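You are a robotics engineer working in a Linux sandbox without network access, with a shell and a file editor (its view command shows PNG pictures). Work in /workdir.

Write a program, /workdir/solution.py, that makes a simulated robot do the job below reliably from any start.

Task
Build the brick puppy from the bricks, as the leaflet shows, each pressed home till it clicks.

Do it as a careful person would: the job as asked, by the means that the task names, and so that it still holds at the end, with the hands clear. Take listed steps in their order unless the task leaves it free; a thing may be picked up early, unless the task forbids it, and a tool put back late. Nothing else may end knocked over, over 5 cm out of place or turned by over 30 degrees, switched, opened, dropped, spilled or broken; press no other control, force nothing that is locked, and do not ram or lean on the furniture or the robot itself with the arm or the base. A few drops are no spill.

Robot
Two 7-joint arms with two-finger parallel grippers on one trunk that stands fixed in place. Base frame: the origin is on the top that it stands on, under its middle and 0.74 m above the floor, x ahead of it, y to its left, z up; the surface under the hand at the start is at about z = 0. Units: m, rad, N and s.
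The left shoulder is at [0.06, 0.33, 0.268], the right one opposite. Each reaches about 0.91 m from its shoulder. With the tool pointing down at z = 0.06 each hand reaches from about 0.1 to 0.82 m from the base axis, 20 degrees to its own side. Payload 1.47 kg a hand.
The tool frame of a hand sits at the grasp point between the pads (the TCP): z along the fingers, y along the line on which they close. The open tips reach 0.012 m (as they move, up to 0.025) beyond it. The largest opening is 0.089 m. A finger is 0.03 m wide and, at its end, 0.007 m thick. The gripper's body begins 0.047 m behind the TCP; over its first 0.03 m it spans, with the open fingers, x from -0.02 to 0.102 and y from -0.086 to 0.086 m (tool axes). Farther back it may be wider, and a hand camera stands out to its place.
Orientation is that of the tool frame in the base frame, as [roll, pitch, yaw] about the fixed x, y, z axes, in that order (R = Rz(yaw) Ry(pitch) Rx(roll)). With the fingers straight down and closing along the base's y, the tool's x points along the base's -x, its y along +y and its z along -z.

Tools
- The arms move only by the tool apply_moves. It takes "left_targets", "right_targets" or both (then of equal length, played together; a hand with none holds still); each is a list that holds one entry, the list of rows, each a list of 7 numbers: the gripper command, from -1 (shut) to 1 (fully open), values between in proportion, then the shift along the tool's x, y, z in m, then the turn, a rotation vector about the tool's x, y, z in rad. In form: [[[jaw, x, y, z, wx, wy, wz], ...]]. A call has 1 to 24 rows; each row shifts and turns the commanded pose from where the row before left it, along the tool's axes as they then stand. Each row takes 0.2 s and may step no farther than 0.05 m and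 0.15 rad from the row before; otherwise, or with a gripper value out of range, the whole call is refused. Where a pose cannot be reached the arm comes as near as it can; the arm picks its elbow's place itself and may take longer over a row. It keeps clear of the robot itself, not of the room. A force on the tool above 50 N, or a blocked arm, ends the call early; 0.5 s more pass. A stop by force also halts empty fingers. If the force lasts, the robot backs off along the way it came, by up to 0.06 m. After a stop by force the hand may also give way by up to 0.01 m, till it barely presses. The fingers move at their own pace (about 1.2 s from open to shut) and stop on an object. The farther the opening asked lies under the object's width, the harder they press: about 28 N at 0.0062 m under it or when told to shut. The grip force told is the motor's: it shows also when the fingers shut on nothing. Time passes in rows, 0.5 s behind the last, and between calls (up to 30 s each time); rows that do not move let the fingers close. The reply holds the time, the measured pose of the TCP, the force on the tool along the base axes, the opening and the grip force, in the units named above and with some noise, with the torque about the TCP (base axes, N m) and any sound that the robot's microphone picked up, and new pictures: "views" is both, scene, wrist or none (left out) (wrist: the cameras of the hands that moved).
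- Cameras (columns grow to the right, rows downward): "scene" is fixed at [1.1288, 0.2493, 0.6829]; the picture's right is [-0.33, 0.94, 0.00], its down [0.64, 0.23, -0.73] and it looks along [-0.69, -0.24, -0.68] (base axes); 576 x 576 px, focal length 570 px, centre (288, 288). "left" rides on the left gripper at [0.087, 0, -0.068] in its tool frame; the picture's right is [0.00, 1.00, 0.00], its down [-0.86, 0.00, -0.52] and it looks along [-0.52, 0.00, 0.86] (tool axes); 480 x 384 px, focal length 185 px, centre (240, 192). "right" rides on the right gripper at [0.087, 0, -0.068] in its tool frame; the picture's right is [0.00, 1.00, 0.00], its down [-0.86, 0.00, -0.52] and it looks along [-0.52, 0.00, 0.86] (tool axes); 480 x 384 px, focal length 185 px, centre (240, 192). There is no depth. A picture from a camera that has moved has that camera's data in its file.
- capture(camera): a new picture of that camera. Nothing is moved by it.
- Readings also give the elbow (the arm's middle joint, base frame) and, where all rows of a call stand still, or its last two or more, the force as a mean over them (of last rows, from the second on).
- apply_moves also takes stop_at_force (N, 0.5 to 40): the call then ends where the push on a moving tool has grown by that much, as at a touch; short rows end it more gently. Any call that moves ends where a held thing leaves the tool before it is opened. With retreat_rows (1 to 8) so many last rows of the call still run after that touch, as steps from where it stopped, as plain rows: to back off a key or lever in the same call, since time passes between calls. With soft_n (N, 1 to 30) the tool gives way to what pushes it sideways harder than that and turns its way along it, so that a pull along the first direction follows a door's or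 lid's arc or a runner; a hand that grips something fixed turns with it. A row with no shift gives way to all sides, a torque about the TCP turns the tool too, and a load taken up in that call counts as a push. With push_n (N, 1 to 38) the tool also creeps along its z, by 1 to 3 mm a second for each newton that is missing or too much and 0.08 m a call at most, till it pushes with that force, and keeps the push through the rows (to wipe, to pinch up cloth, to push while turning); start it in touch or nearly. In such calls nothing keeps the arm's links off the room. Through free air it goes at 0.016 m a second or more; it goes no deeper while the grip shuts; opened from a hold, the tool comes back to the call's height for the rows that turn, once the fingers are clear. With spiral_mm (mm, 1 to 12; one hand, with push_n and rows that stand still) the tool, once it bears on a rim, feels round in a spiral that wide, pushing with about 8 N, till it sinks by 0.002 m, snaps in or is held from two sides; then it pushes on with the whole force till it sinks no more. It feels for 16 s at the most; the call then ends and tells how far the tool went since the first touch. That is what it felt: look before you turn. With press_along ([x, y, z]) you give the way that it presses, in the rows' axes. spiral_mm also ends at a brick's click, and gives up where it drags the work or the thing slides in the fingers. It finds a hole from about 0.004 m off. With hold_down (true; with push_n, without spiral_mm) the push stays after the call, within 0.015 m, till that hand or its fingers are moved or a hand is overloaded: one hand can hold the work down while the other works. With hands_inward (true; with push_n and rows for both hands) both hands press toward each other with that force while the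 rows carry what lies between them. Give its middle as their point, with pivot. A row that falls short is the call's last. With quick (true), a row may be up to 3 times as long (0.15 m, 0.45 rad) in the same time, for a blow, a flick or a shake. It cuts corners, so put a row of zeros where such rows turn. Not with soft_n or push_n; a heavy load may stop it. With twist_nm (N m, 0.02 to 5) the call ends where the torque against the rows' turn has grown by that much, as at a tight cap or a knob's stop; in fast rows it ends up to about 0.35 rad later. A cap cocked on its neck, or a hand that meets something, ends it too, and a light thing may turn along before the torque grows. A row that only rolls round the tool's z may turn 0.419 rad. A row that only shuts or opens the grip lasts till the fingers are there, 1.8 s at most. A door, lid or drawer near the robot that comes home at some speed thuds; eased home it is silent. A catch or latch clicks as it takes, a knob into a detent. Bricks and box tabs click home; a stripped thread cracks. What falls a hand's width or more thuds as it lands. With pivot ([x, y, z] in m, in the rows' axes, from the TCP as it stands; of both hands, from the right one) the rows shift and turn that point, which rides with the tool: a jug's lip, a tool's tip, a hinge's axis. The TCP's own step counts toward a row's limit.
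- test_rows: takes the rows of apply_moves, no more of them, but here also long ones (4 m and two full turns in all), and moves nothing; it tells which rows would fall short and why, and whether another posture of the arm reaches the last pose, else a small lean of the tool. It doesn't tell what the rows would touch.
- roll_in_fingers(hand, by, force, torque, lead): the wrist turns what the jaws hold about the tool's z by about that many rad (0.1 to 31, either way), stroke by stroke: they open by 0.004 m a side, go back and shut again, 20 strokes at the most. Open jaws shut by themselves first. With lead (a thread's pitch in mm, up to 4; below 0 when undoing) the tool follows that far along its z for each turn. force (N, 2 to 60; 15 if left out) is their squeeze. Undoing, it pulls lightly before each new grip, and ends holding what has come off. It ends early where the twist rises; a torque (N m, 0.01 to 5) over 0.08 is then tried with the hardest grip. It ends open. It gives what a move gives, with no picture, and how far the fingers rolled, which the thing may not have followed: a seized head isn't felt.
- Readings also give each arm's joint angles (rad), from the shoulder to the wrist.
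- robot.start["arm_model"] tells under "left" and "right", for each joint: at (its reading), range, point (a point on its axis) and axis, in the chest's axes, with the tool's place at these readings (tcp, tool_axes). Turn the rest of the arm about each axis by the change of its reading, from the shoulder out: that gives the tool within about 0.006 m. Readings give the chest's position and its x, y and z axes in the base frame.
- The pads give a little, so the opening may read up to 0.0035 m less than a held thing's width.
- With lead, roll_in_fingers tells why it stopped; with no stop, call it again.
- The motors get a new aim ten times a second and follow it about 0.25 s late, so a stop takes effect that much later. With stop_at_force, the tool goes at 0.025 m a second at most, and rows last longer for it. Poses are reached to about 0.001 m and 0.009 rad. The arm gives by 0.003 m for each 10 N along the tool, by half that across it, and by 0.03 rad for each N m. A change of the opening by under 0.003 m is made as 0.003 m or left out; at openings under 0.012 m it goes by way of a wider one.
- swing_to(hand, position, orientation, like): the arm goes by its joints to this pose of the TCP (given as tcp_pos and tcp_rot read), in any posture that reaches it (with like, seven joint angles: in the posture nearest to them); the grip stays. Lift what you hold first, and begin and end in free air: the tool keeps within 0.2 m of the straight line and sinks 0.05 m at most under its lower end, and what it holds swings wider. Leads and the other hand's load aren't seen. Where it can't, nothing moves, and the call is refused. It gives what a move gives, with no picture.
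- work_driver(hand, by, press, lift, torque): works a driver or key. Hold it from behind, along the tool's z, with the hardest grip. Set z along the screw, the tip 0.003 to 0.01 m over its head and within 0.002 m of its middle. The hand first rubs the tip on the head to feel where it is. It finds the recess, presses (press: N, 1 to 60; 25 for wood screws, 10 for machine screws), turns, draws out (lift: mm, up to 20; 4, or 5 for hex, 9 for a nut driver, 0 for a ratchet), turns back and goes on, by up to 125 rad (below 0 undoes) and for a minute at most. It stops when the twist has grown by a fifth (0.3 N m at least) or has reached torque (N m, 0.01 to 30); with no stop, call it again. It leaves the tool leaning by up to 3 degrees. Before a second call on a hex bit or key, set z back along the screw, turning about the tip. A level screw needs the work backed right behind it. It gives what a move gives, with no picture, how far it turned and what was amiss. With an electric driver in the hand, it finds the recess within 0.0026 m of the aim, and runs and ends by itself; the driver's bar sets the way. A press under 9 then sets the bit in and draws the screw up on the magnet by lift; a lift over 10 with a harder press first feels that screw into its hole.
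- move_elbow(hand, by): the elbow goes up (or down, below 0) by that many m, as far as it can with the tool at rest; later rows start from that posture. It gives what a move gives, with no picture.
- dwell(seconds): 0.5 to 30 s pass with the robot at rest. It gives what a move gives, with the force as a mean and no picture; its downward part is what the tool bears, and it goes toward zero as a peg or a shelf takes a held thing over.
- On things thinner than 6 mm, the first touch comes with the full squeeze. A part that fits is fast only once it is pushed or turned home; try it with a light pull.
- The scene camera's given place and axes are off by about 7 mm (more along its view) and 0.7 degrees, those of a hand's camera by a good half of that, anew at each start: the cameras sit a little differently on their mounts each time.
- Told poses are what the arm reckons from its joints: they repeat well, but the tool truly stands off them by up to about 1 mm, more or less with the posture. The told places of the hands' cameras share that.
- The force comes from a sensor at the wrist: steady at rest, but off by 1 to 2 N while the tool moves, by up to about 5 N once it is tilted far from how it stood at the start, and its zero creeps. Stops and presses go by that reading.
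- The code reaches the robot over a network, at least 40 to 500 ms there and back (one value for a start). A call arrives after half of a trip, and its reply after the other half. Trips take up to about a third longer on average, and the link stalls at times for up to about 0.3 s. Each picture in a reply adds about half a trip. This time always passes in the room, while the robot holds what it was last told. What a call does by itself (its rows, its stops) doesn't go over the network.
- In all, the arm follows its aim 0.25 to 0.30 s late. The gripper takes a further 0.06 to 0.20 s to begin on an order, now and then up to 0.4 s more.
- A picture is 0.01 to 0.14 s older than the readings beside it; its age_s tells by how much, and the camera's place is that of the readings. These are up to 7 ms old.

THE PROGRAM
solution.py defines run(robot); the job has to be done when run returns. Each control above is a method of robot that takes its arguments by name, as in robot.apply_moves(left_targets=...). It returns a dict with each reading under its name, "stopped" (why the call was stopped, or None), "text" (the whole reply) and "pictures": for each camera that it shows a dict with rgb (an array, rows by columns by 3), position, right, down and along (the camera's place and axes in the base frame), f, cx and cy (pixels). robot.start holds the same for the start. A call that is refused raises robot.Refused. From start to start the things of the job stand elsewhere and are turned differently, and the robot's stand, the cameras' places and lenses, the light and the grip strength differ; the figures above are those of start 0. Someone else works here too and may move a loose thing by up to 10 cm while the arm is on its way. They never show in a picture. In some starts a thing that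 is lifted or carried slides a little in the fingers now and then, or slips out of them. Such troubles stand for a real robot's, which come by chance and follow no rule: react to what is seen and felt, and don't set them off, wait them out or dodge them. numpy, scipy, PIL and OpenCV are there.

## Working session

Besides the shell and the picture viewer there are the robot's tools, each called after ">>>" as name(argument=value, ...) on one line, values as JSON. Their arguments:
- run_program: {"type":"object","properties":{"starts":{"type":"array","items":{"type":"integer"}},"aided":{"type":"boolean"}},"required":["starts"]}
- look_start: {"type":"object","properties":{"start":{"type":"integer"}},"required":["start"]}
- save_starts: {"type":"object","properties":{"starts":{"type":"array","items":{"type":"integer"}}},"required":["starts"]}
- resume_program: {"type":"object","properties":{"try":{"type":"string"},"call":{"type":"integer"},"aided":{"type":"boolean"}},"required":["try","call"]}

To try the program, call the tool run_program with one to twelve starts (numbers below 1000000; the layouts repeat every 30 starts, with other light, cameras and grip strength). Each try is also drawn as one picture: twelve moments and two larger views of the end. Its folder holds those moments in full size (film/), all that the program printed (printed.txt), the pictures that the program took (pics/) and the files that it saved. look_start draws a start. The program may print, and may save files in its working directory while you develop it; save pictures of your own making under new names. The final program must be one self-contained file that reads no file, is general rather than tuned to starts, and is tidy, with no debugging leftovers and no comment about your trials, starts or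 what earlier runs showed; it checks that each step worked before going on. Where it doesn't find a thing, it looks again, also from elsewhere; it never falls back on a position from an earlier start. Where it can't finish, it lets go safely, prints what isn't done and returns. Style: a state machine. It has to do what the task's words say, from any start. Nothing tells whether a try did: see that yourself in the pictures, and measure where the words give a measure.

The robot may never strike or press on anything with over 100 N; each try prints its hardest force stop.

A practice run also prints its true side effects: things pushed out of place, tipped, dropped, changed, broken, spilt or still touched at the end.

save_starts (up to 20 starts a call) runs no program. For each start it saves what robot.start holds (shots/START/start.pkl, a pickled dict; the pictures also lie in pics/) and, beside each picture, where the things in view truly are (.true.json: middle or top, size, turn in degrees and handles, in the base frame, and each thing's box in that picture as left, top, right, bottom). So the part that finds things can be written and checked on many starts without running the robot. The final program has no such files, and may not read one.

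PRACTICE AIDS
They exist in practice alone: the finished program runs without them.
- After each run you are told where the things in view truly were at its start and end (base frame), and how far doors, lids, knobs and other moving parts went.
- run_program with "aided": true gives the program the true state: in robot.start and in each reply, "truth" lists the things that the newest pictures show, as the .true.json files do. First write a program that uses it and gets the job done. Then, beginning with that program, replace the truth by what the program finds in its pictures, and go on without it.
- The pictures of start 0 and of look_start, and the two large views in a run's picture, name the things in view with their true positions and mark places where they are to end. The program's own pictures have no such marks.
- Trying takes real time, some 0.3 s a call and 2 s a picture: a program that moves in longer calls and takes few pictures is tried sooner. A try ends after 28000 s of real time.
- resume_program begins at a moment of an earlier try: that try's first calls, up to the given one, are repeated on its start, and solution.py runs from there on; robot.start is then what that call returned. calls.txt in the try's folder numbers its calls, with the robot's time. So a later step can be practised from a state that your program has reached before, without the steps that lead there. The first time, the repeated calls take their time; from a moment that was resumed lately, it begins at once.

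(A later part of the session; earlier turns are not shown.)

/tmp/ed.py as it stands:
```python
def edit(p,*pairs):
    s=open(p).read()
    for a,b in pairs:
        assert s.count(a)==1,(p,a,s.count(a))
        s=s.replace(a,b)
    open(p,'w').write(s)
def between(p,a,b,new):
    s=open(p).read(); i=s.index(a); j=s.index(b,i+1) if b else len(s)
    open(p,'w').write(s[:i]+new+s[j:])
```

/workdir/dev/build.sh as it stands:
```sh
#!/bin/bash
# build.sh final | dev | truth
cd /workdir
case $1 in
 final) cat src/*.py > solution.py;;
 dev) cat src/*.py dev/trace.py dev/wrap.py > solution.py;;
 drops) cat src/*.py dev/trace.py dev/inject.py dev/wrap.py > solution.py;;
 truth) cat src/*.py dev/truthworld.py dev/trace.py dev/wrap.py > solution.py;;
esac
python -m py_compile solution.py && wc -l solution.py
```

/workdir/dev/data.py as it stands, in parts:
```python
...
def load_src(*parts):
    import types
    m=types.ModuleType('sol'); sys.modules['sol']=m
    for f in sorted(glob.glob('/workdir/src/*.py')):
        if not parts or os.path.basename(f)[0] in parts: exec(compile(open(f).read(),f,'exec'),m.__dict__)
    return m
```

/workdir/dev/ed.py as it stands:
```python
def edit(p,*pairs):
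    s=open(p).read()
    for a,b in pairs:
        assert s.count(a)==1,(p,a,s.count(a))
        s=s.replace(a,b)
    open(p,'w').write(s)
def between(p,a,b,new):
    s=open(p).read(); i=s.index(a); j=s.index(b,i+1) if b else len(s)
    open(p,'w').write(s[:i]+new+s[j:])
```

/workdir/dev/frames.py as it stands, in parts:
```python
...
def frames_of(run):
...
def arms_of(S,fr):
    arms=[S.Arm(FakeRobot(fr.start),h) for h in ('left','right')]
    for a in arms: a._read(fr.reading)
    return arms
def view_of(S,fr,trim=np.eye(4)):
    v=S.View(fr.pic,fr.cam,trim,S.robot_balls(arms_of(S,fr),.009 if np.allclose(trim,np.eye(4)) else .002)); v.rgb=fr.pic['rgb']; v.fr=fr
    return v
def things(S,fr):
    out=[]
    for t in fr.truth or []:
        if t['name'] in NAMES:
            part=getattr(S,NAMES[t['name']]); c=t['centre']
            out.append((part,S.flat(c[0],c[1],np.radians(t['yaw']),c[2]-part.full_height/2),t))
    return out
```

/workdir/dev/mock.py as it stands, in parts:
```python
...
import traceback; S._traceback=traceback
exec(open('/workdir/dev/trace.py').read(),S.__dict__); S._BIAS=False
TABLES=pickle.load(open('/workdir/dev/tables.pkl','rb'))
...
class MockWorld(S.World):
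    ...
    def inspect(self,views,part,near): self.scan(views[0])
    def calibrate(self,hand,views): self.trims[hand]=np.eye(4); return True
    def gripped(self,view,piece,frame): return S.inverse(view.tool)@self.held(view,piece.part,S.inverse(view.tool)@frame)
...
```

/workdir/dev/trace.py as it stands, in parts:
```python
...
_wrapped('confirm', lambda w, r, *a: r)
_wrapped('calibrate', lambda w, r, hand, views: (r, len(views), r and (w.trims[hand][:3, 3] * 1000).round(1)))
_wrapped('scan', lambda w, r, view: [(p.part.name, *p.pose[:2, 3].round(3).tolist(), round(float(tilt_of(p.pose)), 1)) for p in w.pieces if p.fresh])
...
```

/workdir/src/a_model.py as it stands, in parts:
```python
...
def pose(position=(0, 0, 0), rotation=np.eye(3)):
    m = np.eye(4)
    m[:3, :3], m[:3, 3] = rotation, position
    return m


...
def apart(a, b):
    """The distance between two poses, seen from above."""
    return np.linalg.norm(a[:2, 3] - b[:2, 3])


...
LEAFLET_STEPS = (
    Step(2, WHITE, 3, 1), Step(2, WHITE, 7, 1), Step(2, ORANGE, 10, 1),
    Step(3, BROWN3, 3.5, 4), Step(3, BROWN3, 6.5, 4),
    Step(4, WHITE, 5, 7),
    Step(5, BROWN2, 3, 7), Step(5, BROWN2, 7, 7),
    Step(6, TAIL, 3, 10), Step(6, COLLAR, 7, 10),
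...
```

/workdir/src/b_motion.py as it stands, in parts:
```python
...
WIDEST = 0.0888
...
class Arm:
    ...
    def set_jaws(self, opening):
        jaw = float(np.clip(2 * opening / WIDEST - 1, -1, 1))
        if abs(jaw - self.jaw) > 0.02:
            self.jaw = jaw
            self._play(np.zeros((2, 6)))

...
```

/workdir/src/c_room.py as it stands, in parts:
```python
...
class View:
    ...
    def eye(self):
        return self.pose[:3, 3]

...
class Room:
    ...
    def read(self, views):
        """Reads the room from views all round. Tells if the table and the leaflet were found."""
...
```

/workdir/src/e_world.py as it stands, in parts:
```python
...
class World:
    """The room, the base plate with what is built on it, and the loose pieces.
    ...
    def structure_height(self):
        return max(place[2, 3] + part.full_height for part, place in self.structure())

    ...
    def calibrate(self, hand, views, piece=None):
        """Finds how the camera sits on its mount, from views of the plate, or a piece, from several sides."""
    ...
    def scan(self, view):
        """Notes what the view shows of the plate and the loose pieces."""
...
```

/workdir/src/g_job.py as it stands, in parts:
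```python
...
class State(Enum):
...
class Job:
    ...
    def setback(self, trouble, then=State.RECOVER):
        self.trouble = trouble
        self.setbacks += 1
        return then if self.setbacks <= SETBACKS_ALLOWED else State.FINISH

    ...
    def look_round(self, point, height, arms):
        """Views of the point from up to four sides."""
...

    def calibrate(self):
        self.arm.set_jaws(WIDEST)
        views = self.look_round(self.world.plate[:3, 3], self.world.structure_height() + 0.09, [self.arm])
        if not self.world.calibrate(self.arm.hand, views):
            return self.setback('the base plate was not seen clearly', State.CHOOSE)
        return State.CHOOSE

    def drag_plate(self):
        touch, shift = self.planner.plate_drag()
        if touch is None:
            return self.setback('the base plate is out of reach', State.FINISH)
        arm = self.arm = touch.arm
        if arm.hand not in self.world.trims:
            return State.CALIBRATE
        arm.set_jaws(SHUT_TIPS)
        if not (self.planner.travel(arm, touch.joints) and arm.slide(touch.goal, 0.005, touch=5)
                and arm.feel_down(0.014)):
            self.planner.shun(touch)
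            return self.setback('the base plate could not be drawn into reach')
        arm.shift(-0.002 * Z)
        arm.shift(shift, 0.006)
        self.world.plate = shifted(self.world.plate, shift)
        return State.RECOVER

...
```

```bash
cd /workdir/dev; cat > t_cal2.py <<'E'
from frames import *
import itertools,time
S=load_src()
for run in sys.argv[1:]:
    F=frames_of(run)
    sv=[f for f in F if f.state=='SURVEY']
    W0=S.World(arms_of(S,sv[0])); assert W0.room.read([view_of(S,f) for f in sv])
    groups=[list(g) for k,g in itertools.groupby(F,key=lambda f:(f.state,f.cam,f.n)) if k[0]=='INSPECT']
    for g in groups[:3]:
        if len(g)<3: continue
        g=g[:4]; cam=g[0].cam
        W=S.World(arms_of(S,g[0])); W.room=W0.room; W.built=list(S.LEAFLET_STEPS[:g[0].n])
        V=[view_of(S,f) for f in g]
        for v in V: W.scan(v)
        mid=np.mean([v.tool[:3,3] for v in V],0)
        if not W.pieces: print(run,'no piece'); continue
        p=min(W.pieces,key=lambda p:S.apart(p.pose,S.pose(mid)))
        if S.apart(p.pose,S.pose(mid))>0.05: continue
        t=time.time(); ok=W.calibrate(cam,V,p)
        errs={'none':[],'piece':[]}
        if ok:
          for f in [f for f in F if f.state=='APPROACH' and f.cam==cam][:5]:
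            tool=view_of(S,f).tool
            tr=min(things(S,f),key=lambda t:S.apart(t[1],tool))
            if tr[2].get('tilt',0)>3 or tr[0] is S.BASE: continue
            for k,trim in (('none',np.eye(4)),('piece',W.trims[cam])):
                v=view_of(S,f,trim); W2=S.World(arms_of(S,f)); W2.room=W0.room; W2.trims={cam:trim}; W2.built=list(S.LEAFLET_STEPS[:f.n]); W2.scan(v)
                q=min(W2.pieces,key=lambda p:S.apart(p.pose,tr[1])); errs[k].append(tool[:3,:2].T@(q.pose-tr[1])[:3,3]*1000)
        print(run,cam,g[0].n,len(g),p.part.name,'off %.3f'%S.apart(p.pose,S.pose(mid)),ok,ok and (W.trims[cam][:3,3]*1000).round(1),{k:np.median(e,0).round(1) for k,e in errs.items() if e},flush=True)
E
OMP_NUM_THREADS=1 timeout 560 python t_cal2.py 024_start105 024_start107 024_start109 024_start111 024_start113 2>&1 | tail -30 &
OMP_NUM_THREADS=1 timeout 560 python t_cal2.py 024_start106 024_start108 024_start110 024_start112 024_start114  018_start98 018_start96 2>&1 | tail -30; wait; grep -h "SAW calibrate (True" ../runs/024*/notes.txt
```

```text
Traceback (most recent call last):
  File "/workdir/dev/t_cal2.py", line 28, in <module>
    q=min(W2.pieces,key=lambda p:S.apart(p.pose,tr[1])); errs[k].append(tool[:3,:2].T@(q.pose-tr[1])[:3,3]*1000)
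ValueError: min() iterable argument is empty
024_start106 right 0 4 white slope off 0.017 False False {}
024_start106 right 1 4 white 2x2 brick off 0.006 True [-1.4  3.5  7.5] {'none': array([4.9, 2. ]), 'piece': array([-0.2,  1. ])}
024_start106 right 1 4 white slope off 0.006 True [-1.5  3.3  7.8] {'none': array([4.9, 2. ]), 'piece': array([-0.3,  0.9])}
024_start108 left 1 4 white 2x2 brick off 0.034 True [0.6 1.  0.3] {'none': array([ 0.5, -0.3]), 'piece': array([-0.7,  0.4])}
024_start108 left 5 4 white 2x2 brick off 0.001 True [0.6 1.1 0.6] {'none': array([ 0.5, -0.3]), 'piece': array([-0.7,  0.5])}
024_start108 left 7 4 brown 2x2 brick off 0.005 True [ 0.8  2.1 -3.4] {'none': array([ 0.5, -0.3]), 'piece': array([-1.6,  0.6])}
024_start110 left 1 4 white 2x2 brick off 0.004 True [-1.8  1.5 -0.2] {'none': array([1.1, 2.4]), 'piece': array([-0.3,  0.5])}
024_start110 left 2 3 orange 2x2 brick off 0.012 True [-1.6  1.6 -0.7] {'none': array([1.1, 2.4]), 'piece': array([-0.5,  0.5])}
024_start112 right 11 4 black 2x4 brick off 0.004 True [-2.7 -3.5 -7.9] {'none': array([-5.2,  2.8]), 'piece': array([-0.3, -0. ])}
024_start112 right 13 4 brown tile off 0.021 True [-2.9 -3.4 -8.2] {'none': array([-5.2,  2.8]), 'piece': array([-0.2,  0.1])}
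024_start114 left 2 4 orange 2x2 brick off 0.006 True [2.1 3.4 1.7] {'none': array([ 4. , -2.8]), 'piece': array([-0.1, -0.6])}
024_start114 left 4 4 brown 2x3 brick off 0.004 True [2.2 3.7 0.9] {'none': array([ 4. , -2.8]), 'piece': array([-0.4, -0.5])}
024_start114 right 5 4 white 2x2 brick off 0.017 True [ 1.2 -0.  -7. ] {'none': array([-1.6, -1.1]), 'piece': array([-0.4,  0.2])}
Traceback (most recent call last):
  File "/workdir/dev/t_cal2.py", line 28, in <module>
    q=min(W2.pieces,key=lambda p:S.apart(p.pose,tr[1])); errs[k].append(tool[:3,:2].T@(q.pose-tr[1])[:3,3]*1000)
ValueError: min() iterable argument is empty
SAW calibrate (True, 4, array([ 2.1, -1.6,  7.1]))
SAW calibrate (True, 4, array([ 1.2,  1. , -3.7]))
SAW calibrate (True, 4, array([-1.7,  4.4,  7.9]))
SAW calibrate (True, 4, array([-1.9,  0. , -4.8]))
SAW calibrate (True, 4, array([1.7, 3.6, 4. ]))
SAW calibrate (True, 4, array([ 0.2,  3.1, -5.9]))
SAW calibrate (True, 4, array([ 0.6,  1.3, -0.9]))
SAW calibrate (True, 4, array([ 1.9, -1.4,  1.1]))
SAW calibrate (True, 4, array([-1.9, -1.3, -3.8]))
SAW calibrate (True, 4, array([-1.4,  2. ,  0. ]))
SAW calibrate (True, 4, array([ 2.4, -1.4, -3.8]))
SAW calibrate (True, 4, array([-2. ,  6.1, -5. ]))
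SAW calibrate (True, 4, array([ 0.3,  2.3, -4.1]))
SAW calibrate (True, 4, array([-1.3, -3.9,  3.9]))
SAW calibrate (True, 4, array([-2.6, -3.6, -6.6]))
SAW calibrate (True, 4, array([ 0.3, -1.1, -2.7]))
SAW calibrate (True, 4, array([ 2.6, -2.5, -6.4]))
SAW calibrate (True, 4, array([ 0.9, -0.2, -8.5]))
SAW calibrate (True, 4, array([2.9, 3. , 2.3]))
```

```bash
cd /workdir; python - <<'E'
import sys; sys.path.insert(0,'dev')
from ed import *
between('src/g_job.py','    def calibrate(self):','    def drag_plate(self):','''    def calibrate(self):
        arm, world = self.arm, self.world
        arm.set_jaws(WIDEST)
        views = self.look_round(world.plate[:3, 3], world.structure_height() + 0.09, [arm])
        if world.calibrate(arm.hand, views):
            return State.CHOOSE
        handy = sorted(filter(None, world.pieces + [world.stray]),
                       key=lambda piece: abs(apart(piece.pose, pose(arm.chain.shoulder)) - 0.4))[:3]
        if handy and len(views) < 4:
            piece = handy[self.setbacks % len(handy)]
            views = self.look_round(piece.pose[:3, 3], 0.1, [arm])
            for view in views:
                world.scan(view)
            if world.calibrate(arm.hand, views, piece):
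                return State.CHOOSE
        return self.setback(f'the {arm.hand} camera had no clear views to be set by', State.CHOOSE)

''')
edit('dev/trace.py',("lambda w, r, hand, views: (r, len(views),","lambda w, r, hand, views, piece=None: (r, len(views), piece and piece.part.name,"))
edit('dev/mock.py',("def calibrate(self,hand,views): self.trims[hand]=np.eye(4); return True","def calibrate(self,hand,views,piece=None):\n        if len(views)<2: return False\n        if piece or len(views)<4: print('  cal',hand,len(views),piece and piece.part.name)\n        self.trims[hand]=np.eye(4); return True"))
E
export OMP_NUM_THREADS=1; cd dev; (timeout 3000 python mock.py $(seq 0 2 29) > /tmp/m_a.txt 2>&1 &  timeout 3000 python mock.py $(seq 1 2 29) > /tmp/m_b.txt 2>&1; wait); cat /tmp/m_a.txt /tmp/m_b.txt | grep -v "^presses\|^The puppy is built.$" | cut -c1-220
```

```text
0 built 14 calls 376 swings 93 pics 91 cal ['left', 'right'] approaches 15 ['11 black 2x4 brick-0.60'] 10 s
2 built 14 calls 349 swings 66 pics 91 cal ['right', 'left'] approaches 15 ['4 brown 2x3 brick-0.60'] 6 s
4 built 14 calls 361 swings 80 pics 91 cal ['right', 'left'] approaches 15 ['5 white 2x2 brick-0.45'] 7 s
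6 built 14 calls 371 swings 90 pics 91 cal ['left', 'right'] approaches 15 ['5 white 2x2 brick-0.45'] 8 s
8 built 14 calls 356 swings 75 pics 91 cal ['left', 'right'] approaches 15 ['5 white 2x2 brick-0.60'] 7 s
10 built 14 calls 396 swings 100 pics 96 cal ['left', 'right'] approaches 16 ['5 white 2x2 brick-0.60', '10 brown 2x4 brick-0.45'] 13 s
12 built 14 calls 420 swings 96 pics 106 cal ['left', 'right'] approaches 18 ['2 orange 2x2 brick-0.45', '11 black 2x4 brick-0.60', '12 beige slope-0.60', '13 brown tile-0.45'] 15 s
14 built 14 calls 379 swings 83 pics 96 cal ['right', 'left'] approaches 16 ['5 white 2x2 brick-0.25', '9 red 2x2 plate-0.60'] 10 s
16 built 14 calls 432 swings 109 pics 106 cal ['right', 'left'] approaches 18 ['1 white 2x2 brick-0.25', '4 brown 2x3 brick 0.25', '5 white 2x2 brick-0.45', '7 brown 2x2 brick-0.45'] 14 s
18 built 14 calls 349 swings 67 pics 91 cal ['right', 'left'] approaches 15 ['9 red 2x2 plate-0.45'] 5 s
20 built 14 calls 491 swings 137 pics 116 cal ['left', 'right'] approaches 20 ['0 white 2x2 brick-0.45', '1 white 2x2 brick-0.45', '5 white 2x2 brick-0.45', '7 brown 2x2 brick-0.60', '10 brown 2x4 brick 0.25', '13 brown 
22 built 14 calls 388 swings 93 pics 96 cal ['left', 'right'] approaches 16 ['8 white slope-0.25', '11 black 2x4 brick-0.45'] 8 s
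24 built 14 calls 385 swings 90 pics 96 cal ['right', 'left'] approaches 16 ['4 brown 2x3 brick-0.25', '7 brown 2x2 brick-0.25'] 9 s
26 built 14 calls 435 swings 98 pics 107 cal ['left'] approaches 19 ['4 brown 2x3 brick-0.25', '8 white slope-0.60', '9 red 2x2 plate 0.25', '10 brown 2x4 brick 0.70', '11 black 2x4 brick 0.50'] 12 s
28 built 14 calls 381 swings 84 pics 96 cal ['left', 'right'] approaches 16 ['2 orange 2x2 brick-0.60', '4 brown 2x3 brick-0.60'] 8 s
1 built 14 calls 399 swings 88 pics 101 cal ['left', 'right'] approaches 17 ['4 brown 2x3 brick 1.00', '5 white 2x2 brick 0.50', '11 black 2x4 brick 0.25'] 13 s
3 built 14 calls 428 swings 105 pics 106 cal ['left', 'right'] approaches 18 ['5 white 2x2 brick-0.25', '7 brown 2x2 brick-0.60', '10 brown 2x4 brick-0.45', '12 beige slope-0.25'] 16 s
5 built 14 calls 403 swings 94 pics 101 cal ['left', 'right'] approaches 17 ['4 brown 2x3 brick-0.60', '5 white 2x2 brick-0.60', '11 black 2x4 brick-0.25'] 11 s
7 built 14 calls 412 swings 99 pics 101 cal ['left', 'right'] approaches 17 ['4 brown 2x3 brick-0.45', '7 brown 2x2 brick 0.85', '11 black 2x4 brick 0.50'] 11 s
9 built 14 calls 352 swings 74 pics 87 cal ['right'] approaches 15 ['11 black 2x4 brick-0.25'] 8 s
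11 built 14 calls 349 swings 71 pics 87 cal ['left'] approaches 15 ['11 black 2x4 brick 0.50'] 5 s
13 built 14 calls 442 swings 115 pics 106 cal ['right', 'left'] approaches 18 ['5 white 2x2 brick 0.85', '9 red 2x2 plate 0.25', '11 black 2x4 brick 0.50', '13 brown tile 0.70'] 12 s
15 built 14 calls 448 swings 110 pics 111 cal ['right', 'left'] approaches 19 ['1 white 2x2 brick-0.25', '5 white 2x2 brick-0.45', '10 brown 2x4 brick 0.25', '12 beige slope-0.45', '13 brown tile-0.45'] 22 s
  cal left 4 brown 2x4 brick
17 built 14 calls 399 swings 103 pics 96 cal ['right', 'left'] approaches 16 ['9 red 2x2 plate-0.60', '10 brown 2x4 brick 0.00'] 14 s
19 built 14 calls 397 swings 102 pics 96 cal ['right', 'left'] approaches 16 ['4 brown 2x3 brick-0.60', '7 brown 2x2 brick 0.25'] 10 s
drag [ 0.   -0.14  0.  ]
21 built 14 calls 411 swings 106 pics 100 cal ['right', 'left'] approaches 16 ['5 white 2x2 brick 0.25', '7 brown 2x2 brick-0.45'] 12 s
23 built 14 calls 388 swings 92 pics 96 cal ['left', 'right'] approaches 16 ['12 beige slope-0.45', '13 brown tile-0.25'] 7 s
25 built 14 calls 440 swings 114 pics 106 cal ['right', 'left'] approaches 18 ['2 orange 2x2 brick-0.45', '7 brown 2x2 brick-0.25', '9 red 2x2 plate-0.60', '11 black 2x4 brick-0.25'] 11 s
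drag [ 0.07 -0.   -0.  ]
27 built 14 calls 416 swings 111 pics 100 cal ['right', 'left'] approaches 16 ['4 brown 2x3 brick-0.45', '8 white slope-0.60'] 17 s
29 built 14 calls 447 swings 129 pics 102 cal ['left'] approaches 18 ['7 brown 2x2 brick-0.45', '8 white slope-0.25', '10 brown 2x4 brick 0.25', '12 beige slope-0.60'] 35 s
```

```bash
cd /workdir; bash dev/build.sh dev
```

```text
2495 solution.py
```

>>> run_program(starts=[137,115,116,117,118,119,120,121,122,123,124], aided=true)

```text
start 137: the program ran to its end; ended at 904 s after 573 calls; force stops 0; side effects: none; picture: runs/025_start137/film.png
truly, at the start (base frame, m): green base plate middle [0.315, -0.436, 0.005], turned -171.0 degrees; white two-by-two brick middle [0.213, 0.003, 0.012], turned 127.0 degrees; white two-by-two brick middle [0.559, -0.541, 0.012], turned -46.0 degrees; orange two-by-two brick middle [0.538, -0.364, 0.012], turned -18.0 degrees; brown two-by-three brick middle [0.437, -0.147, 0.012], turned -31.0 degrees; brown two-by-three brick middle [0.475, -0.289, 0.012], turned 72.0 degrees; white two-by-two brick middle [0.221, -0.111, 0.012], turned -154.0 degrees; brown two-by-two brick middle [0.623, -0.42, 0.012], turned 150.0 degrees; brown two-by-two brick middle [0.283, 0.024, 0.012], turned -60.0 degrees; white two-by-two sloped brick middle [0.672, -0.456, 0.012], turned 16.0 degrees; red two-by-two building plate middle [0.19, -0.321, 0.005], turned -151.0 degrees; brown two-by-four brick middle [0.003, -0.16, 0.012], turned -144.0 degrees; black two-by-four brick middle [0.217, 0.106, 0.012], turned 134.0 degrees; beige two-by-two sloped brick middle [0.28, -0.196, 0.012], turned -80.0 degrees; brown two-by-two building tile middle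 [0.342, -0.093, 0.003], turned -2.0 degrees; leaflet middle [0.59, -0.039, 0.133], turned -53.0 degrees
truly, at the end (base frame, m): green base plate middle [0.315, -0.437, 0.005], turned -168.0 degrees; white two-by-two brick middle [0.331, -0.434, 0.018], turned -168.0 degrees; white two-by-two brick middle [0.268, -0.447, 0.018], turned 102.0 degrees; orange two-by-two brick middle [0.378, -0.425, 0.018], turned -79.0 degrees; brown two-by-three brick middle [0.323, -0.436, 0.037], turned 12.0 degrees; brown two-by-three brick middle [0.276, -0.445, 0.037], turned -169.0 degrees; white two-by-two brick middle [0.299, -0.441, 0.057], turned -79.0 degrees; brown two-by-two brick middle [0.331, -0.434, 0.057], turned 12.0 degrees; white two-by-two sloped brick middle [0.268, -0.447, 0.076], turned 12.0 degrees; red two-by-two building plate middle [0.33, -0.434, 0.069], turned -78.0 degrees; brown two-by-four brick middle [0.33, -0.434, 0.082], turned 11.0 degrees; black two-by-four brick middle [0.315, -0.437, 0.101], turned 101.0 degrees; beige two-by-two sloped brick middle [0.346, -0.431, 0.101], turned 11.0 degrees; brown two-by-two building tile middle [0.315, -0.437, 0.112], turned -79.0 degrees
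presses 11111112111111
The puppy is built.
real 1554 s, cpu 122 s

start 115: the program ran to its end; ended at 1309 s after 651 calls; force stops 0; side effects: none; picture: runs/025_start115/film.png
truly, at the start (base frame, m): green base plate middle [0.291, 0.3, 0.005], turned 90.0 degrees; white two-by-two brick middle [0.284, 0.448, 0.012], turned -24.0 degrees; white two-by-two brick middle [0.3, 0.125, 0.012], turned -33.0 degrees; orange two-by-two brick middle [0.182, 0.347, 0.012], turned 148.0 degrees; brown two-by-three brick middle [0.158, -0.113, 0.012], turned -122.0 degrees; brown two-by-three brick middle [0.352, -0.171, 0.012], turned -44.0 degrees; white two-by-two brick middle [0.245, 0.735, 0.012], turned -1.0 degrees; brown two-by-two brick middle [0.242, 0.027, 0.012], turned -142.0 degrees; brown two-by-two brick middle [0.098, 0.521, 0.012], turned -74.0 degrees; white two-by-two sloped brick middle [0.173, 0.041, 0.012], turned 81.0 degrees; brown two-by-four brick middle [0.33, 0.57, 0.012], turned -22.0 degrees; black two-by-four brick middle [0.208, 0.445, 0.012], turned 166.0 degrees; beige two-by-two sloped brick middle [0.42, 0.314, 0.012], turned -112.0 degrees; brown two-by-two building tile middle [0.475, 0.645, 0.003], turned 177.0 degrees; leaflet middle [0.576, 0.24, 0.133], turned -95.0 degrees
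truly, at the end (base frame, m): green base plate middle [0.294, 0.303, 0.005], turned 87.0 degrees; white two-by-two brick middle [0.292, 0.255, 0.018], turned 87.0 degrees; brown two-by-three brick middle [0.292, 0.263, 0.037], turned 88.0 degrees; white two-by-two brick middle [0.293, 0.287, 0.057], turned 87.0 degrees; brown two-by-two brick middle [0.292, 0.255, 0.057], turned -92.0 degrees; white two-by-two sloped brick middle [0.292, 0.255, 0.076], turned 88.0 degrees; brown two-by-four brick middle [0.295, 0.319, 0.082], turned 87.0 degrees; black two-by-four brick middle [0.294, 0.303, 0.101], turned 177.0 degrees; beige two-by-two sloped brick middle [0.296, 0.335, 0.101], turned 87.0 degrees; brown two-by-two building tile middle [0.294, 0.303, 0.112], turned 177.0 degrees; leaflet middle [0.576, 0.24, 0.133], turned -95.0 degrees
presses 11111111111412
The puppy is built.
real 2013 s, cpu 151 s

start 116: the program ran to its end; ended at 1812 s after 710 calls; force stops 0; side effects: none; picture: runs/025_start116/film.png
truly, at the start (base frame, m): green base plate middle [0.449, -0.03, 0.005], turned 102.0 degrees; white two-by-two brick middle [0.6, 0.069, 0.012], turned -55.0 degrees; white two-by-two brick middle [0.326, 0.199, 0.012], turned 103.0 degrees; orange two-by-two brick middle [0.279, -0.009, 0.012], turned 110.0 degrees; brown two-by-three brick middle [0.478, 0.178, 0.012], turned -149.0 degrees; brown two-by-three brick middle [0.075, -0.047, 0.012], turned 87.0 degrees; white two-by-two brick middle [0.633, 0.176, 0.012], turned 176.0 degrees; brown two-by-two brick middle [0.198, -0.035, 0.012], turned -127.0 degrees; brown two-by-two brick middle [0.671, 0.096, 0.012], turned -47.0 degrees; white two-by-two sloped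 brick middle [0.098, 0.217, 0.012], turned -15.0 degrees; red two-by-two building plate middle [0.749, 0.094, 0.005], turned -95.0 degrees; brown two-by-four brick middle [0.764, -0.132, 0.012], turned 128.0 degrees; black two-by-four brick middle [0.816, 0.105, 0.012], turned 45.0 degrees; beige two-by-two sloped brick middle [0.593, -0.058, 0.012], turned 114.0 degrees; brown two-by-two building tile middle [0.398, 0.125, 0.003], turned -29.0 degrees; leaflet middle [0.344, -0.336, 0.133], turned 174.0 degrees
truly, at the end (base frame, m): green base plate middle [0.446, -0.028, 0.005], turned 102.0 degrees; white two-by-two brick middle [0.443, -0.013, 0.018], turned 102.0 degrees; white two-by-two brick middle [0.449, -0.044, 0.057], turned -79.0 degrees; orange two-by-two brick middle [0.433, 0.034, 0.018], turned 102.0 degrees; brown two-by-three brick middle [0.454, -0.068, 0.037], turned 101.0 degrees; brown two-by-three brick middle [0.444, -0.021, 0.037], turned 102.0 degrees; white two-by-two brick middle [0.455, -0.075, 0.018], turned -78.0 degrees; brown two-by-two brick middle [0.443, -0.013, 0.057], turned 102.0 degrees; brown two-by-two brick middle [0.455, -0.075, 0.057], turned -79.0 degrees; white two-by-two sloped brick middle [0.098, 0.217, 0.012], turned -15.0 degrees; red two-by-two building plate middle [0.749, 0.094, 0.005], turned -95.0 degrees; brown two-by-four brick middle [0.764, -0.132, 0.012], turned 128.0 degrees; black two-by-four brick middle [0.816, 0.105, 0.012], turned 45.0 degrees; beige two-by-two sloped brick middle [0.593, -0.058, 0.012], turned 114.0 degrees; brown two-by-two building tile middle [0.398, 0.125, 0.003], turned -29.0 degrees; leaflet middle [0.352, -0.392, 0.133], turned -179.0 degrees
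#36 [0] the white 2x2 brick was not gripped squarely
#160 [4] something was in the way at the brown 2x3 brick
#180 [4] something was in the way at the brown 2x3 brick
#709 [8] the white slope was not found in reach
presses 11111111000000
Not done, as the white slope was not found in reach. Still to put on: white slope (step 6), red 2x2 plate (step 6), brown 2x4 brick (step 7), black 2x4 brick (step 8), beige slope (step 8), brown tile (step 9).
real 2963 s, cpu 824 s

start 117: the program ran to its end; ended at 3226 s after 1238 calls; force stops 0; side effects: none; picture: runs/025_start117/film.png
truly, at the start (base frame, m): green base plate middle [0.258, 0.25, 0.005], turned -47.0 degrees; white two-by-two brick middle [0.483, 0.466, 0.012], turned -147.0 degrees; white two-by-two brick middle [0.355, 0.069, 0.012], turned 165.0 degrees; orange two-by-two brick middle [0.286, 0.05, 0.012], turned -18.0 degrees; brown two-by-three brick middle [0.227, -0.055, 0.012], turned 142.0 degrees; brown two-by-three brick middle [0.116, 0.193, 0.012], turned -73.0 degrees; white two-by-two brick middle [0.379, 0.333, 0.012], turned -133.0 degrees; brown two-by-two brick middle [0.507, 0.073, 0.012], turned 120.0 degrees; white two-by-two sloped brick middle [-0.001, -0.208, 0.012], turned -122.0 degrees; red two-by-two building plate middle [0.413, 0.411, 0.005], turned -151.0 degrees; brown two-by-four brick middle [0.676, 0.316, 0.012], turned 162.0 degrees; black two-by-four brick middle [0.488, 0.363, 0.012], turned -41.0 degrees; beige two-by-two sloped brick middle [0.665, 0.132, 0.012], turned -123.0 degrees; brown two-by-two building tile middle [0.464, 0.178, 0.003], turned -6.0 degrees; leaflet middle [0.555, -0.141, 0.133], turned -143.0 degrees
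truly, at the end (base frame, m): green base plate middle [0.331, 0.176, 0.005], turned -48.0 degrees; white two-by-two brick middle [0.342, 0.164, 0.057], turned -48.0 degrees; white two-by-two brick middle [0.364, 0.14, 0.018], turned -138.0 degrees; orange two-by-two brick middle [0.288, 0.223, 0.018], turned 42.0 degrees; brown two-by-three brick middle [0.358, 0.146, 0.037], turned 132.0 degrees; brown two-by-three brick middle [0.326, 0.182, 0.037], turned -48.0 degrees; white two-by-two brick middle [0.321, 0.188, 0.018], turned 132.0 degrees; brown two-by-two brick middle [0.321, 0.188, 0.057], turned 42.0 degrees; brown two-by-two brick middle [0.364, 0.14, 0.057], turned -138.0 degrees; white two-by-two sloped brick middle [0.364, 0.14, 0.076], turned 132.0 degrees; red two-by-two building plate middle [0.321, 0.188, 0.069], turned 43.0 degrees; brown two-by-four brick middle [0.321, 0.187, 0.082], turned 132.0 degrees; black two-by-four brick middle [0.332, 0.176, 0.101], turned -137.0 degrees; beige two-by-two sloped brick middle [0.31, 0.199, 0.101], turned 132.0 degrees; brown two-by-two building tile middle [0.332, 0.176, 0.112], turned -47.0 degrees; leaflet middle [0.555, -0.141, 0.133], turned -143.0 degrees
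#267 [6] the brown 2x2 brick slid in the fingers, or its place was not seen
#327 [7] the brown 2x2 brick slid in the fingers, or its place was not seen
#437 [8] the white slope could not be set down
#498 [8] the white slope could not be set down
#582 [8] the white slope slid in the fingers, or its place was not seen
#669 [8] the white slope slid in the fingers, or its place was not seen
#1002 [8] the white slope could not be set down
presses 11111112111111
The puppy is built.
real 5061 s, cpu 1017 s

start 118: the program ran to its end; ended at 1100 s after 522 calls; force stops 0; side effects: none; picture: runs/025_start118/film.png
truly, at the start (base frame, m): green base plate middle [0.375, -0.03, 0.005], turned -180.0 degrees; white two-by-two brick middle [0.416, 0.189, 0.012], turned -170.0 degrees; white two-by-two brick middle [0.333, 0.108, 0.012], turned 127.0 degrees; orange two-by-two brick middle [0.093, -0.183, 0.012], turned 18.0 degrees; brown two-by-three brick middle [0.219, -0.06, 0.012], turned 170.0 degrees; brown two-by-three brick middle [0.094, 0.221, 0.012], turned 20.0 degrees; white two-by-two brick middle [0.637, -0.163, 0.012], turned 156.0 degrees; brown two-by-two brick middle [0.203, 0.131, 0.012], turned 156.0 degrees; brown two-by-two brick middle [0.648, -0.015, 0.012], turned 4.0 degrees; white two-by-two sloped brick middle [0.209, 0.046, 0.012], turned 84.0 degrees; red two-by-two building plate middle [0.405, 0.118, 0.005], turned -96.0 degrees; brown two-by-four brick middle [0.737, 0.163, 0.012], turned 144.0 degrees; black two-by-four brick middle [0.444, 0.273, 0.012], turned -155.0 degrees; beige two-by-two sloped brick middle [0.653, 0.19, 0.012], turned -27.0 degrees; brown two-by-two building tile middle [0.517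, -0.029, 0.003], turned -14.0 degrees; leaflet middle [0.404, -0.345, 0.133], turned 174.0 degrees
truly, at the end (base frame, m): green base plate middle [0.37, -0.03, 0.005], turned -178.0 degrees; white two-by-two brick middle [0.355, -0.031, 0.057], turned -178.0 degrees; white two-by-two brick middle [0.386, -0.03, 0.018], turned -88.0 degrees; orange two-by-two brick middle [0.434, -0.028, 0.018], turned 2.0 degrees; brown two-by-three brick middle [0.33, -0.032, 0.037], turned 2.0 degrees; brown two-by-three brick middle [0.378, -0.03, 0.037], turned -178.0 degrees; white two-by-two brick middle [0.322, -0.032, 0.018], turned -178.0 degrees; brown two-by-two brick middle [0.323, -0.032, 0.057], turned 2.0 degrees; brown two-by-two brick middle [0.386, -0.03, 0.057], turned -178.0 degrees; white two-by-two sloped brick middle [0.323, -0.032, 0.076], turned 2.0 degrees; brown two-by-four brick middle [0.386, -0.03, 0.082], turned 2.0 degrees; black two-by-four brick middle [0.37, -0.031, 0.101], turned -88.0 degrees; beige two-by-two sloped brick middle [0.402, -0.029, 0.102], turned 2.0 degrees; brown two-by-two building tile middle [0.37, -0.031, 0.112], turned -88.0 degrees; leaflet middle [0.404, -0.345, 0.133], turned 174.0 degrees
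presses 11111111111112
The puppy is built.
real 1783 s, cpu 130 s

start 119: the program ran to its end; ended at 1100 s after 632 calls; force stops 0; side effects: none; picture: runs/025_start119/film.png
truly, at the start (base frame, m): green base plate middle [0.36, 0.256, 0.005], turned 39.0 degrees; white two-by-two brick middle [0.52, 0.426, 0.012], turned 125.0 degrees; white two-by-two brick middle [0.176, 0.08, 0.012], turned -126.0 degrees; orange two-by-two brick middle [0.305, 0.098, 0.012], turned -146.0 degrees; brown two-by-three brick middle [0.388, 0.127, 0.012], turned 130.0 degrees; brown two-by-three brick middle [0.168, -0.104, 0.012], turned -152.0 degrees; white two-by-two brick middle [0.591, 0.591, 0.012], turned -141.0 degrees; brown two-by-two brick middle [0.183, 0.404, 0.012], turned 112.0 degrees; brown two-by-two brick middle [0.473, 0.234, 0.012], turned 144.0 degrees; red two-by-two building plate middle [0.732, 0.29, 0.005], turned 166.0 degrees; brown two-by-four brick middle [0.783, 0.484, 0.012], turned -172.0 degrees; black two-by-four brick middle [0.479, 0.546, 0.012], turned -17.0 degrees; beige two-by-two sloped brick middle [0.223, 0.31, 0.012], turned 176.0 degrees; brown two-by-two building tile middle [0.375, 0.442, 0.003], turned 82.0 degrees; leaflet middle [0.549, 0.036, 0.133], turned -133.0 degrees
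truly, at the end (base frame, m): green base plate middle [0.354, 0.247, 0.005], turned 40.0 degrees; white two-by-two brick middle [0.366, 0.257, 0.018], turned -50.0 degrees; white two-by-two brick middle [0.317, 0.216, 0.018], turned -50.0 degrees; orange two-by-two brick middle [0.403, 0.288, 0.018], turned -140.0 degrees; brown two-by-three brick middle [0.323, 0.222, 0.037], turned -140.0 degrees; brown two-by-three brick middle [0.36, 0.252, 0.037], turned 40.0 degrees; white two-by-two brick middle [0.342, 0.237, 0.057], turned -50.0 degrees; brown two-by-two brick middle [0.366, 0.257, 0.057], turned -140.0 degrees; brown two-by-two brick middle [0.317, 0.216, 0.057], turned -140.0 degrees; white two-by-two sloped brick middle [0.317, 0.216, 0.076], turned 40.0 degrees; brown two-by-four brick middle [0.366, 0.257, 0.082], turned 40.0 degrees; black two-by-four brick middle [0.354, 0.247, 0.101], turned -50.0 degrees; beige two-by-two sloped brick middle [0.378, 0.267, 0.101], turned 40.0 degrees; brown two-by-two building tile middle [0.354, 0.247, 0.112], turned 40.0 degrees; leaflet middle [0.549, 0.036, 0.133], turned -133.0 degrees
presses 11111111111111
The puppy is built.
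real 1882 s, cpu 198 s

start 120: the program ran to its end; ended at 896 s after 530 calls; force stops 0; side effects: none; picture: runs/025_start120/film.png
truly, at the start (base frame, m): green base plate middle [0.547, -0.142, 0.005], turned 12.0 degrees; white two-by-two brick middle [0.624, 0.1, 0.012], turned -107.0 degrees; white two-by-two brick middle [0.384, 0.133, 0.012], turned -90.0 degrees; orange two-by-two brick middle [0.276, 0.035, 0.012], turned -96.0 degrees; brown two-by-three brick middle [0.531, 0.2, 0.012], turned 24.0 degrees; brown two-by-three brick middle [0.137, 0.077, 0.012], turned 50.0 degrees; white two-by-two brick middle [0.547, 0.088, 0.012], turned 40.0 degrees; brown two-by-two brick middle [0.312, 0.247, 0.012], turned 95.0 degrees; brown two-by-two brick middle [0.698, 0.022, 0.012], turned 3.0 degrees; white two-by-two sloped brick middle [0.398, -0.136, 0.012], turned -59.0 degrees; red two-by-two building plate middle [0.511, -0.037, 0.005], turned 170.0 degrees; brown two-by-four brick middle [0.755, -0.155, 0.012], turned 75.0 degrees; black two-by-four brick middle [0.82, 0.02, 0.012], turned 83.0 degrees; beige two-by-two sloped brick middle [0.406, -0.028, 0.012], turned 93.0 degrees; brown two-by-two building tile middle [0.598, 0.217, 0.003], turned 151.0 degrees; leaflet middle [0.481, -0.36, 0.133], turned 179.0 degrees
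truly, at the end (base frame, m): green base plate middle [0.544, -0.141, 0.005], turned 13.0 degrees; white two-by-two brick middle [0.497, -0.152, 0.018], turned -77.0 degrees; white two-by-two brick middle [0.528, -0.145, 0.057], turned -167.0 degrees; orange two-by-two brick middle [0.606, -0.126, 0.018], turned -77.0 degrees; brown two-by-three brick middle [0.505, -0.15, 0.037], turned -167.0 degrees; brown two-by-three brick middle [0.552, -0.139, 0.037], turned 13.0 degrees; white two-by-two brick middle [0.56, -0.137, 0.018], turned -167.0 degrees; brown two-by-two brick middle [0.497, -0.152, 0.057], turned -77.0 degrees; brown two-by-two brick middle [0.56, -0.137, 0.057], turned 103.0 degrees; white two-by-two sloped brick middle [0.497, -0.152, 0.076], turned 13.0 degrees; red two-by-two building plate middle [0.56, -0.138, 0.069], turned 13.0 degrees; brown two-by-four brick middle [0.56, -0.138, 0.082], turned 13.0 degrees; black two-by-four brick middle [0.544, -0.141, 0.101], turned -77.0 degrees; beige two-by-two sloped brick middle [0.575, -0.134, 0.101], turned 13.0 degrees; brown two-by-two building tile middle [0.544, -0.141, 0.112], turned 103.0 degrees; leaflet middle [0.481, -0.36, 0.133], turned 179.0 degrees
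#214 [6] the brown 2x2 brick slid in the fingers, or its place was not seen
presses 11111111111111
The puppy is built.
real 1609 s, cpu 115 s

start 121: the program ran to its end; ended at 977 s after 581 calls; force stops 0; side effects: none; picture: runs/025_start121/film.png
truly, at the start (base frame, m): green base plate middle [0.427, 0.008, 0.005], turned -7.0 degrees; white two-by-two brick middle [0.785, -0.106, 0.012], turned -82.0 degrees; white two-by-two brick middle [0.538, 0.105, 0.012], turned -91.0 degrees; orange two-by-two brick middle [0.379, -0.143, 0.012], turned 21.0 degrees; brown two-by-three brick middle [0.095, -0.013, 0.012], turned 142.0 degrees; brown two-by-three brick middle [0.276, 0.067, 0.012], turned -114.0 degrees; white two-by-two brick middle [0.616, 0.216, 0.012], turned 152.0 degrees; brown two-by-two brick middle [0.205, 0.18, 0.012], turned 122.0 degrees; brown two-by-two brick middle [0.554, -0.18, 0.012], turned 68.0 degrees; white two-by-two sloped brick middle [0.281, -0.174, 0.012], turned -81.0 degrees; red two-by-two building plate middle [0.489, 0.178, 0.005], turned 140.0 degrees; brown two-by-four brick middle [0.651, 0.047, 0.012], turned 131.0 degrees; black two-by-four brick middle [0.77, 0.115, 0.012], turned 71.0 degrees; beige two-by-two sloped brick middle [0.686, -0.128, 0.012], turned 71.0 degrees; brown two-by-two building tile middle [0.487, -0.089, 0.003], turned -123.0 degrees; leaflet middle [0.395, -0.347, 0.133], turned 176.0 degrees
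truly, at the end (base frame, m): green base plate middle [0.423, 0.007, 0.005], turned -6.0 degrees; white two-by-two brick middle [0.407, 0.009, 0.018], turned 174.0 degrees; white two-by-two brick middle [0.439, 0.005, 0.057], turned 84.0 degrees; orange two-by-two brick middle [0.359, 0.014, 0.018], turned -6.0 degrees; brown two-by-three brick middle [0.415, 0.008, 0.037], turned 174.0 degrees; brown two-by-three brick middle [0.463, 0.002, 0.037], turned -6.0 degrees; white two-by-two brick middle [0.471, 0.001, 0.018], turned 84.0 degrees; brown two-by-two brick middle [0.471, 0.001, 0.057], turned -96.0 degrees; brown two-by-two brick middle [0.407, 0.008, 0.057], turned -96.0 degrees; white two-by-two sloped brick middle [0.471, 0.001, 0.076], turned 174.0 degrees; red two-by-two building plate middle [0.407, 0.008, 0.069], turned -6.0 degrees; brown two-by-four brick middle [0.407, 0.008, 0.082], turned 174.0 degrees; black two-by-four brick middle [0.423, 0.007, 0.101], turned -96.0 degrees; beige two-by-two sloped brick middle [0.391, 0.01, 0.101], turned 174.0 degrees; brown two-by-two building tile middle [0.423, 0.007, 0.112], turned 174.0 degrees; leaflet middle [0.395, -0.347, 0.133], turned 176.0 degrees
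presses 11111112111111
The puppy is built.
real 1715 s, cpu 165 s

start 122: the program ran to its end; ended at 779 s after 447 calls; force stops 0; side effects: none; picture: runs/025_start122/film.png
truly, at the start (base frame, m): green base plate middle [0.382, 0.183, 0.005], turned 45.0 degrees; white two-by-two brick middle [0.478, 0.077, 0.012], turned 71.0 degrees; white two-by-two brick middle [0.235, -0.09, 0.012], turned -53.0 degrees; orange two-by-two brick middle [0.151, -0.041, 0.012], turned 24.0 degrees; brown two-by-three brick middle [0.243, 0.231, 0.012], turned -47.0 degrees; brown two-by-three brick middle [0.149, 0.255, 0.012], turned 18.0 degrees; white two-by-two brick middle [0.288, 0.485, 0.012], turned 140.0 degrees; brown two-by-two brick middle [0.335, 0.349, 0.012], turned 138.0 degrees; brown two-by-two brick middle [0.519, 0.13, 0.012], turned 43.0 degrees; white two-by-two sloped brick middle [0.274, 0.025, 0.012], turned -2.0 degrees; red two-by-two building plate middle [0.391, 0.534, 0.005], turned 75.0 degrees; brown two-by-four brick middle [0.551, 0.257, 0.012], turned 10.0 degrees; black two-by-four brick middle [0.523, 0.397, 0.012], turned -118.0 degrees; beige two-by-two sloped brick middle [0.355, 0.437, 0.012], turned 48.0 degrees; brown two-by-two building tile middle [0.501, 0.304, 0.003], turned -122.0 degrees; leaflet middle [0.539, -0.062, 0.133], turned -134.0 degrees
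truly, at the end (base frame, m): green base plate middle [0.378, 0.181, 0.005], turned 42.0 degrees; white two-by-two brick middle [0.343, 0.148, 0.018], turned -48.0 degrees; white two-by-two brick middle [0.39, 0.191, 0.018], turned 132.0 degrees; orange two-by-two brick middle [0.425, 0.224, 0.018], turned 42.0 degrees; brown two-by-three brick middle [0.349, 0.154, 0.037], turned 42.0 degrees; brown two-by-three brick middle [0.384, 0.186, 0.037], turned -138.0 degrees; white two-by-two brick middle [0.366, 0.17, 0.057], turned -138.0 degrees; brown two-by-two brick middle [0.39, 0.191, 0.057], turned -48.0 degrees; brown two-by-two brick middle [0.343, 0.148, 0.057], turned -48.0 degrees; white two-by-two sloped brick middle [0.343, 0.148, 0.076], turned 42.0 degrees; red two-by-two building plate middle [0.39, 0.191, 0.069], turned -138.0 degrees; brown two-by-four brick middle [0.39, 0.191, 0.082], turned -138.0 degrees; black two-by-four brick middle [0.378, 0.181, 0.101], turned -48.0 degrees; beige two-by-two sloped brick middle [0.402, 0.202, 0.101], turned 42.0 degrees; brown two-by-two building tile middle [0.378, 0.181, 0.112], turned 132.0 degrees; leaflet middle [0.539, -0.062, 0.133], turned -134.0 degrees
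presses 11111111111111
The puppy is built.
real 1413 s, cpu 96 s

start 123: the program ran to its end; ended at 1008 s after 544 calls; force stops 0; side effects: none; picture: runs/025_start123/film.png
truly, at the start (base frame, m): green base plate middle [0.313, -0.034, 0.005], turned 96.0 degrees; white two-by-two brick middle [0.437, 0.111, 0.012], turned 157.0 degrees; white two-by-two brick middle [0.259, -0.31, 0.012], turned 134.0 degrees; orange two-by-two brick middle [0.423, -0.156, 0.012], turned -122.0 degrees; brown two-by-three brick middle [0.138, -0.011, 0.012], turned 166.0 degrees; brown two-by-three brick middle [0.157, -0.112, 0.012], turned 119.0 degrees; white two-by-two brick middle [0.414, -0.001, 0.012], turned -38.0 degrees; brown two-by-two brick middle [0.15, -0.432, 0.012], turned 78.0 degrees; brown two-by-two brick middle [0.308, 0.359, 0.012], turned 111.0 degrees; white two-by-two sloped brick middle [0.424, -0.222, 0.012], turned 139.0 degrees; red two-by-two building plate middle [0.528, 0.248, 0.005], turned 57.0 degrees; brown two-by-four brick middle [0.204, 0.288, 0.012], turned -169.0 degrees; black two-by-four brick middle [0.437, 0.221, 0.012], turned -105.0 degrees; beige two-by-two sloped brick middle [0.136, 0.155, 0.012], turned -99.0 degrees; brown two-by-two building tile middle [0.33, 0.139, 0.003], turned -142.0 degrees; leaflet middle [0.6, -0.069, 0.133], turned -84.0 degrees
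truly, at the end (base frame, m): green base plate middle [0.313, -0.031, 0.005], turned 95.0 degrees; white two-by-two brick middle [0.311, -0.015, 0.018], turned 5.0 degrees; white two-by-two brick middle [0.314, -0.047, 0.057], turned 95.0 degrees; orange two-by-two brick middle [0.307, 0.032, 0.018], turned -85.0 degrees; brown two-by-three brick middle [0.312, -0.023, 0.037], turned 95.0 degrees; brown two-by-three brick middle [0.316, -0.071, 0.037], turned -85.0 degrees; white two-by-two brick middle [0.317, -0.079, 0.018], turned -175.0 degrees; brown two-by-two brick middle [0.311, -0.015, 0.057], turned -85.0 degrees; brown two-by-two brick middle [0.317, -0.079, 0.057], turned 95.0 degrees; white two-by-two sloped brick middle [0.317, -0.079, 0.076], turned 95.0 degrees; brown two-by-four brick middle [0.311, -0.015, 0.082], turned -85.0 degrees; black two-by-four brick middle [0.313, -0.031, 0.101], turned 5.0 degrees; beige two-by-two sloped brick middle [0.31, 0.0, 0.101], turned 95.0 degrees; brown two-by-two building tile middle [0.313, -0.031, 0.112], turned -175.0 degrees; leaflet middle [0.6, -0.069, 0.133], turned -84.0 degrees
#142 [4] the brown 2x3 brick was not gripped squarely
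presses 11111111111111
The puppy is built.
real 1805 s, cpu 211 s

start 124: the program ran to its end; ended at 1002 s after 527 calls; force stops 0; side effects: none; picture: runs/025_start124/film.png
truly, at the start (base frame, m): green base plate middle [0.49, 0.164, 0.005], turned 113.0 degrees; white two-by-two brick middle [0.68, -0.132, 0.012], turned 64.0 degrees; white two-by-two brick middle [0.461, -0.13, 0.012], turned 23.0 degrees; orange two-by-two brick middle [0.175, 0.051, 0.012], turned -48.0 degrees; brown two-by-three brick middle [0.33, 0.113, 0.012], turned -162.0 degrees; brown two-by-three brick middle [0.314, -0.072, 0.012], turned 96.0 degrees; white two-by-two brick middle [0.831, 0.221, 0.012], turned 14.0 degrees; brown two-by-two brick middle [0.256, 0.039, 0.012], turned 1.0 degrees; brown two-by-two brick middle [0.612, -0.077, 0.012], turned 81.0 degrees; white two-by-two sloped brick middle [0.24, 0.139, 0.012], turned -37.0 degrees; red two-by-two building plate middle [0.31, 0.057, 0.005], turned 8.0 degrees; brown two-by-four brick middle [0.556, -0.184, 0.012], turned -13.0 degrees; black two-by-four brick middle [0.692, -0.023, 0.012], turned 59.0 degrees; beige two-by-two sloped brick middle [0.683, 0.232, 0.012], turned -162.0 degrees; brown two-by-two building tile middle [0.498, 0.009, 0.003], turned 72.0 degrees; leaflet middle [0.56, -0.325, 0.133], turned 178.0 degrees
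truly, at the end (base frame, m): green base plate middle [0.488, 0.161, 0.005], turned 113.0 degrees; white two-by-two brick middle [0.506, 0.116, 0.018], turned -157.0 degrees; white two-by-two brick middle [0.481, 0.175, 0.018], turned -157.0 degrees; orange two-by-two brick middle [0.463, 0.22, 0.018], turned -67.0 degrees; brown two-by-three brick middle [0.484, 0.168, 0.037], turned -67.0 degrees; brown two-by-three brick middle [0.503, 0.124, 0.037], turned -67.0 degrees; white two-by-two brick middle [0.494, 0.146, 0.057], turned 23.0 degrees; brown two-by-two brick middle [0.506, 0.116, 0.057], turned 113.0 degrees; brown two-by-two brick middle [0.481, 0.175, 0.057], turned -67.0 degrees; white two-by-two sloped brick middle [0.506, 0.116, 0.076], turned 113.0 degrees; red two-by-two building plate middle [0.481, 0.175, 0.069], turned -157.0 degrees; brown two-by-four brick middle [0.481, 0.175, 0.082], turned -67.0 degrees; black two-by-four brick middle [0.487, 0.161, 0.101], turned -157.0 degrees; beige two-by-two sloped brick middle [0.475, 0.19, 0.101], turned 113.0 degrees; brown two-by-two building tile middle [0.487, 0.161, 0.112], turned 113.0 degrees; leaflet middle [0.56, -0.325, 0.133], turned 178.0 degrees
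#168 [4] the brown 2x3 brick was not gripped squarely
#242 [5] the white 2x2 brick was not between the fingers
presses 11111111111111
The puppy is built.
real 1732 s, cpu 186 s
```

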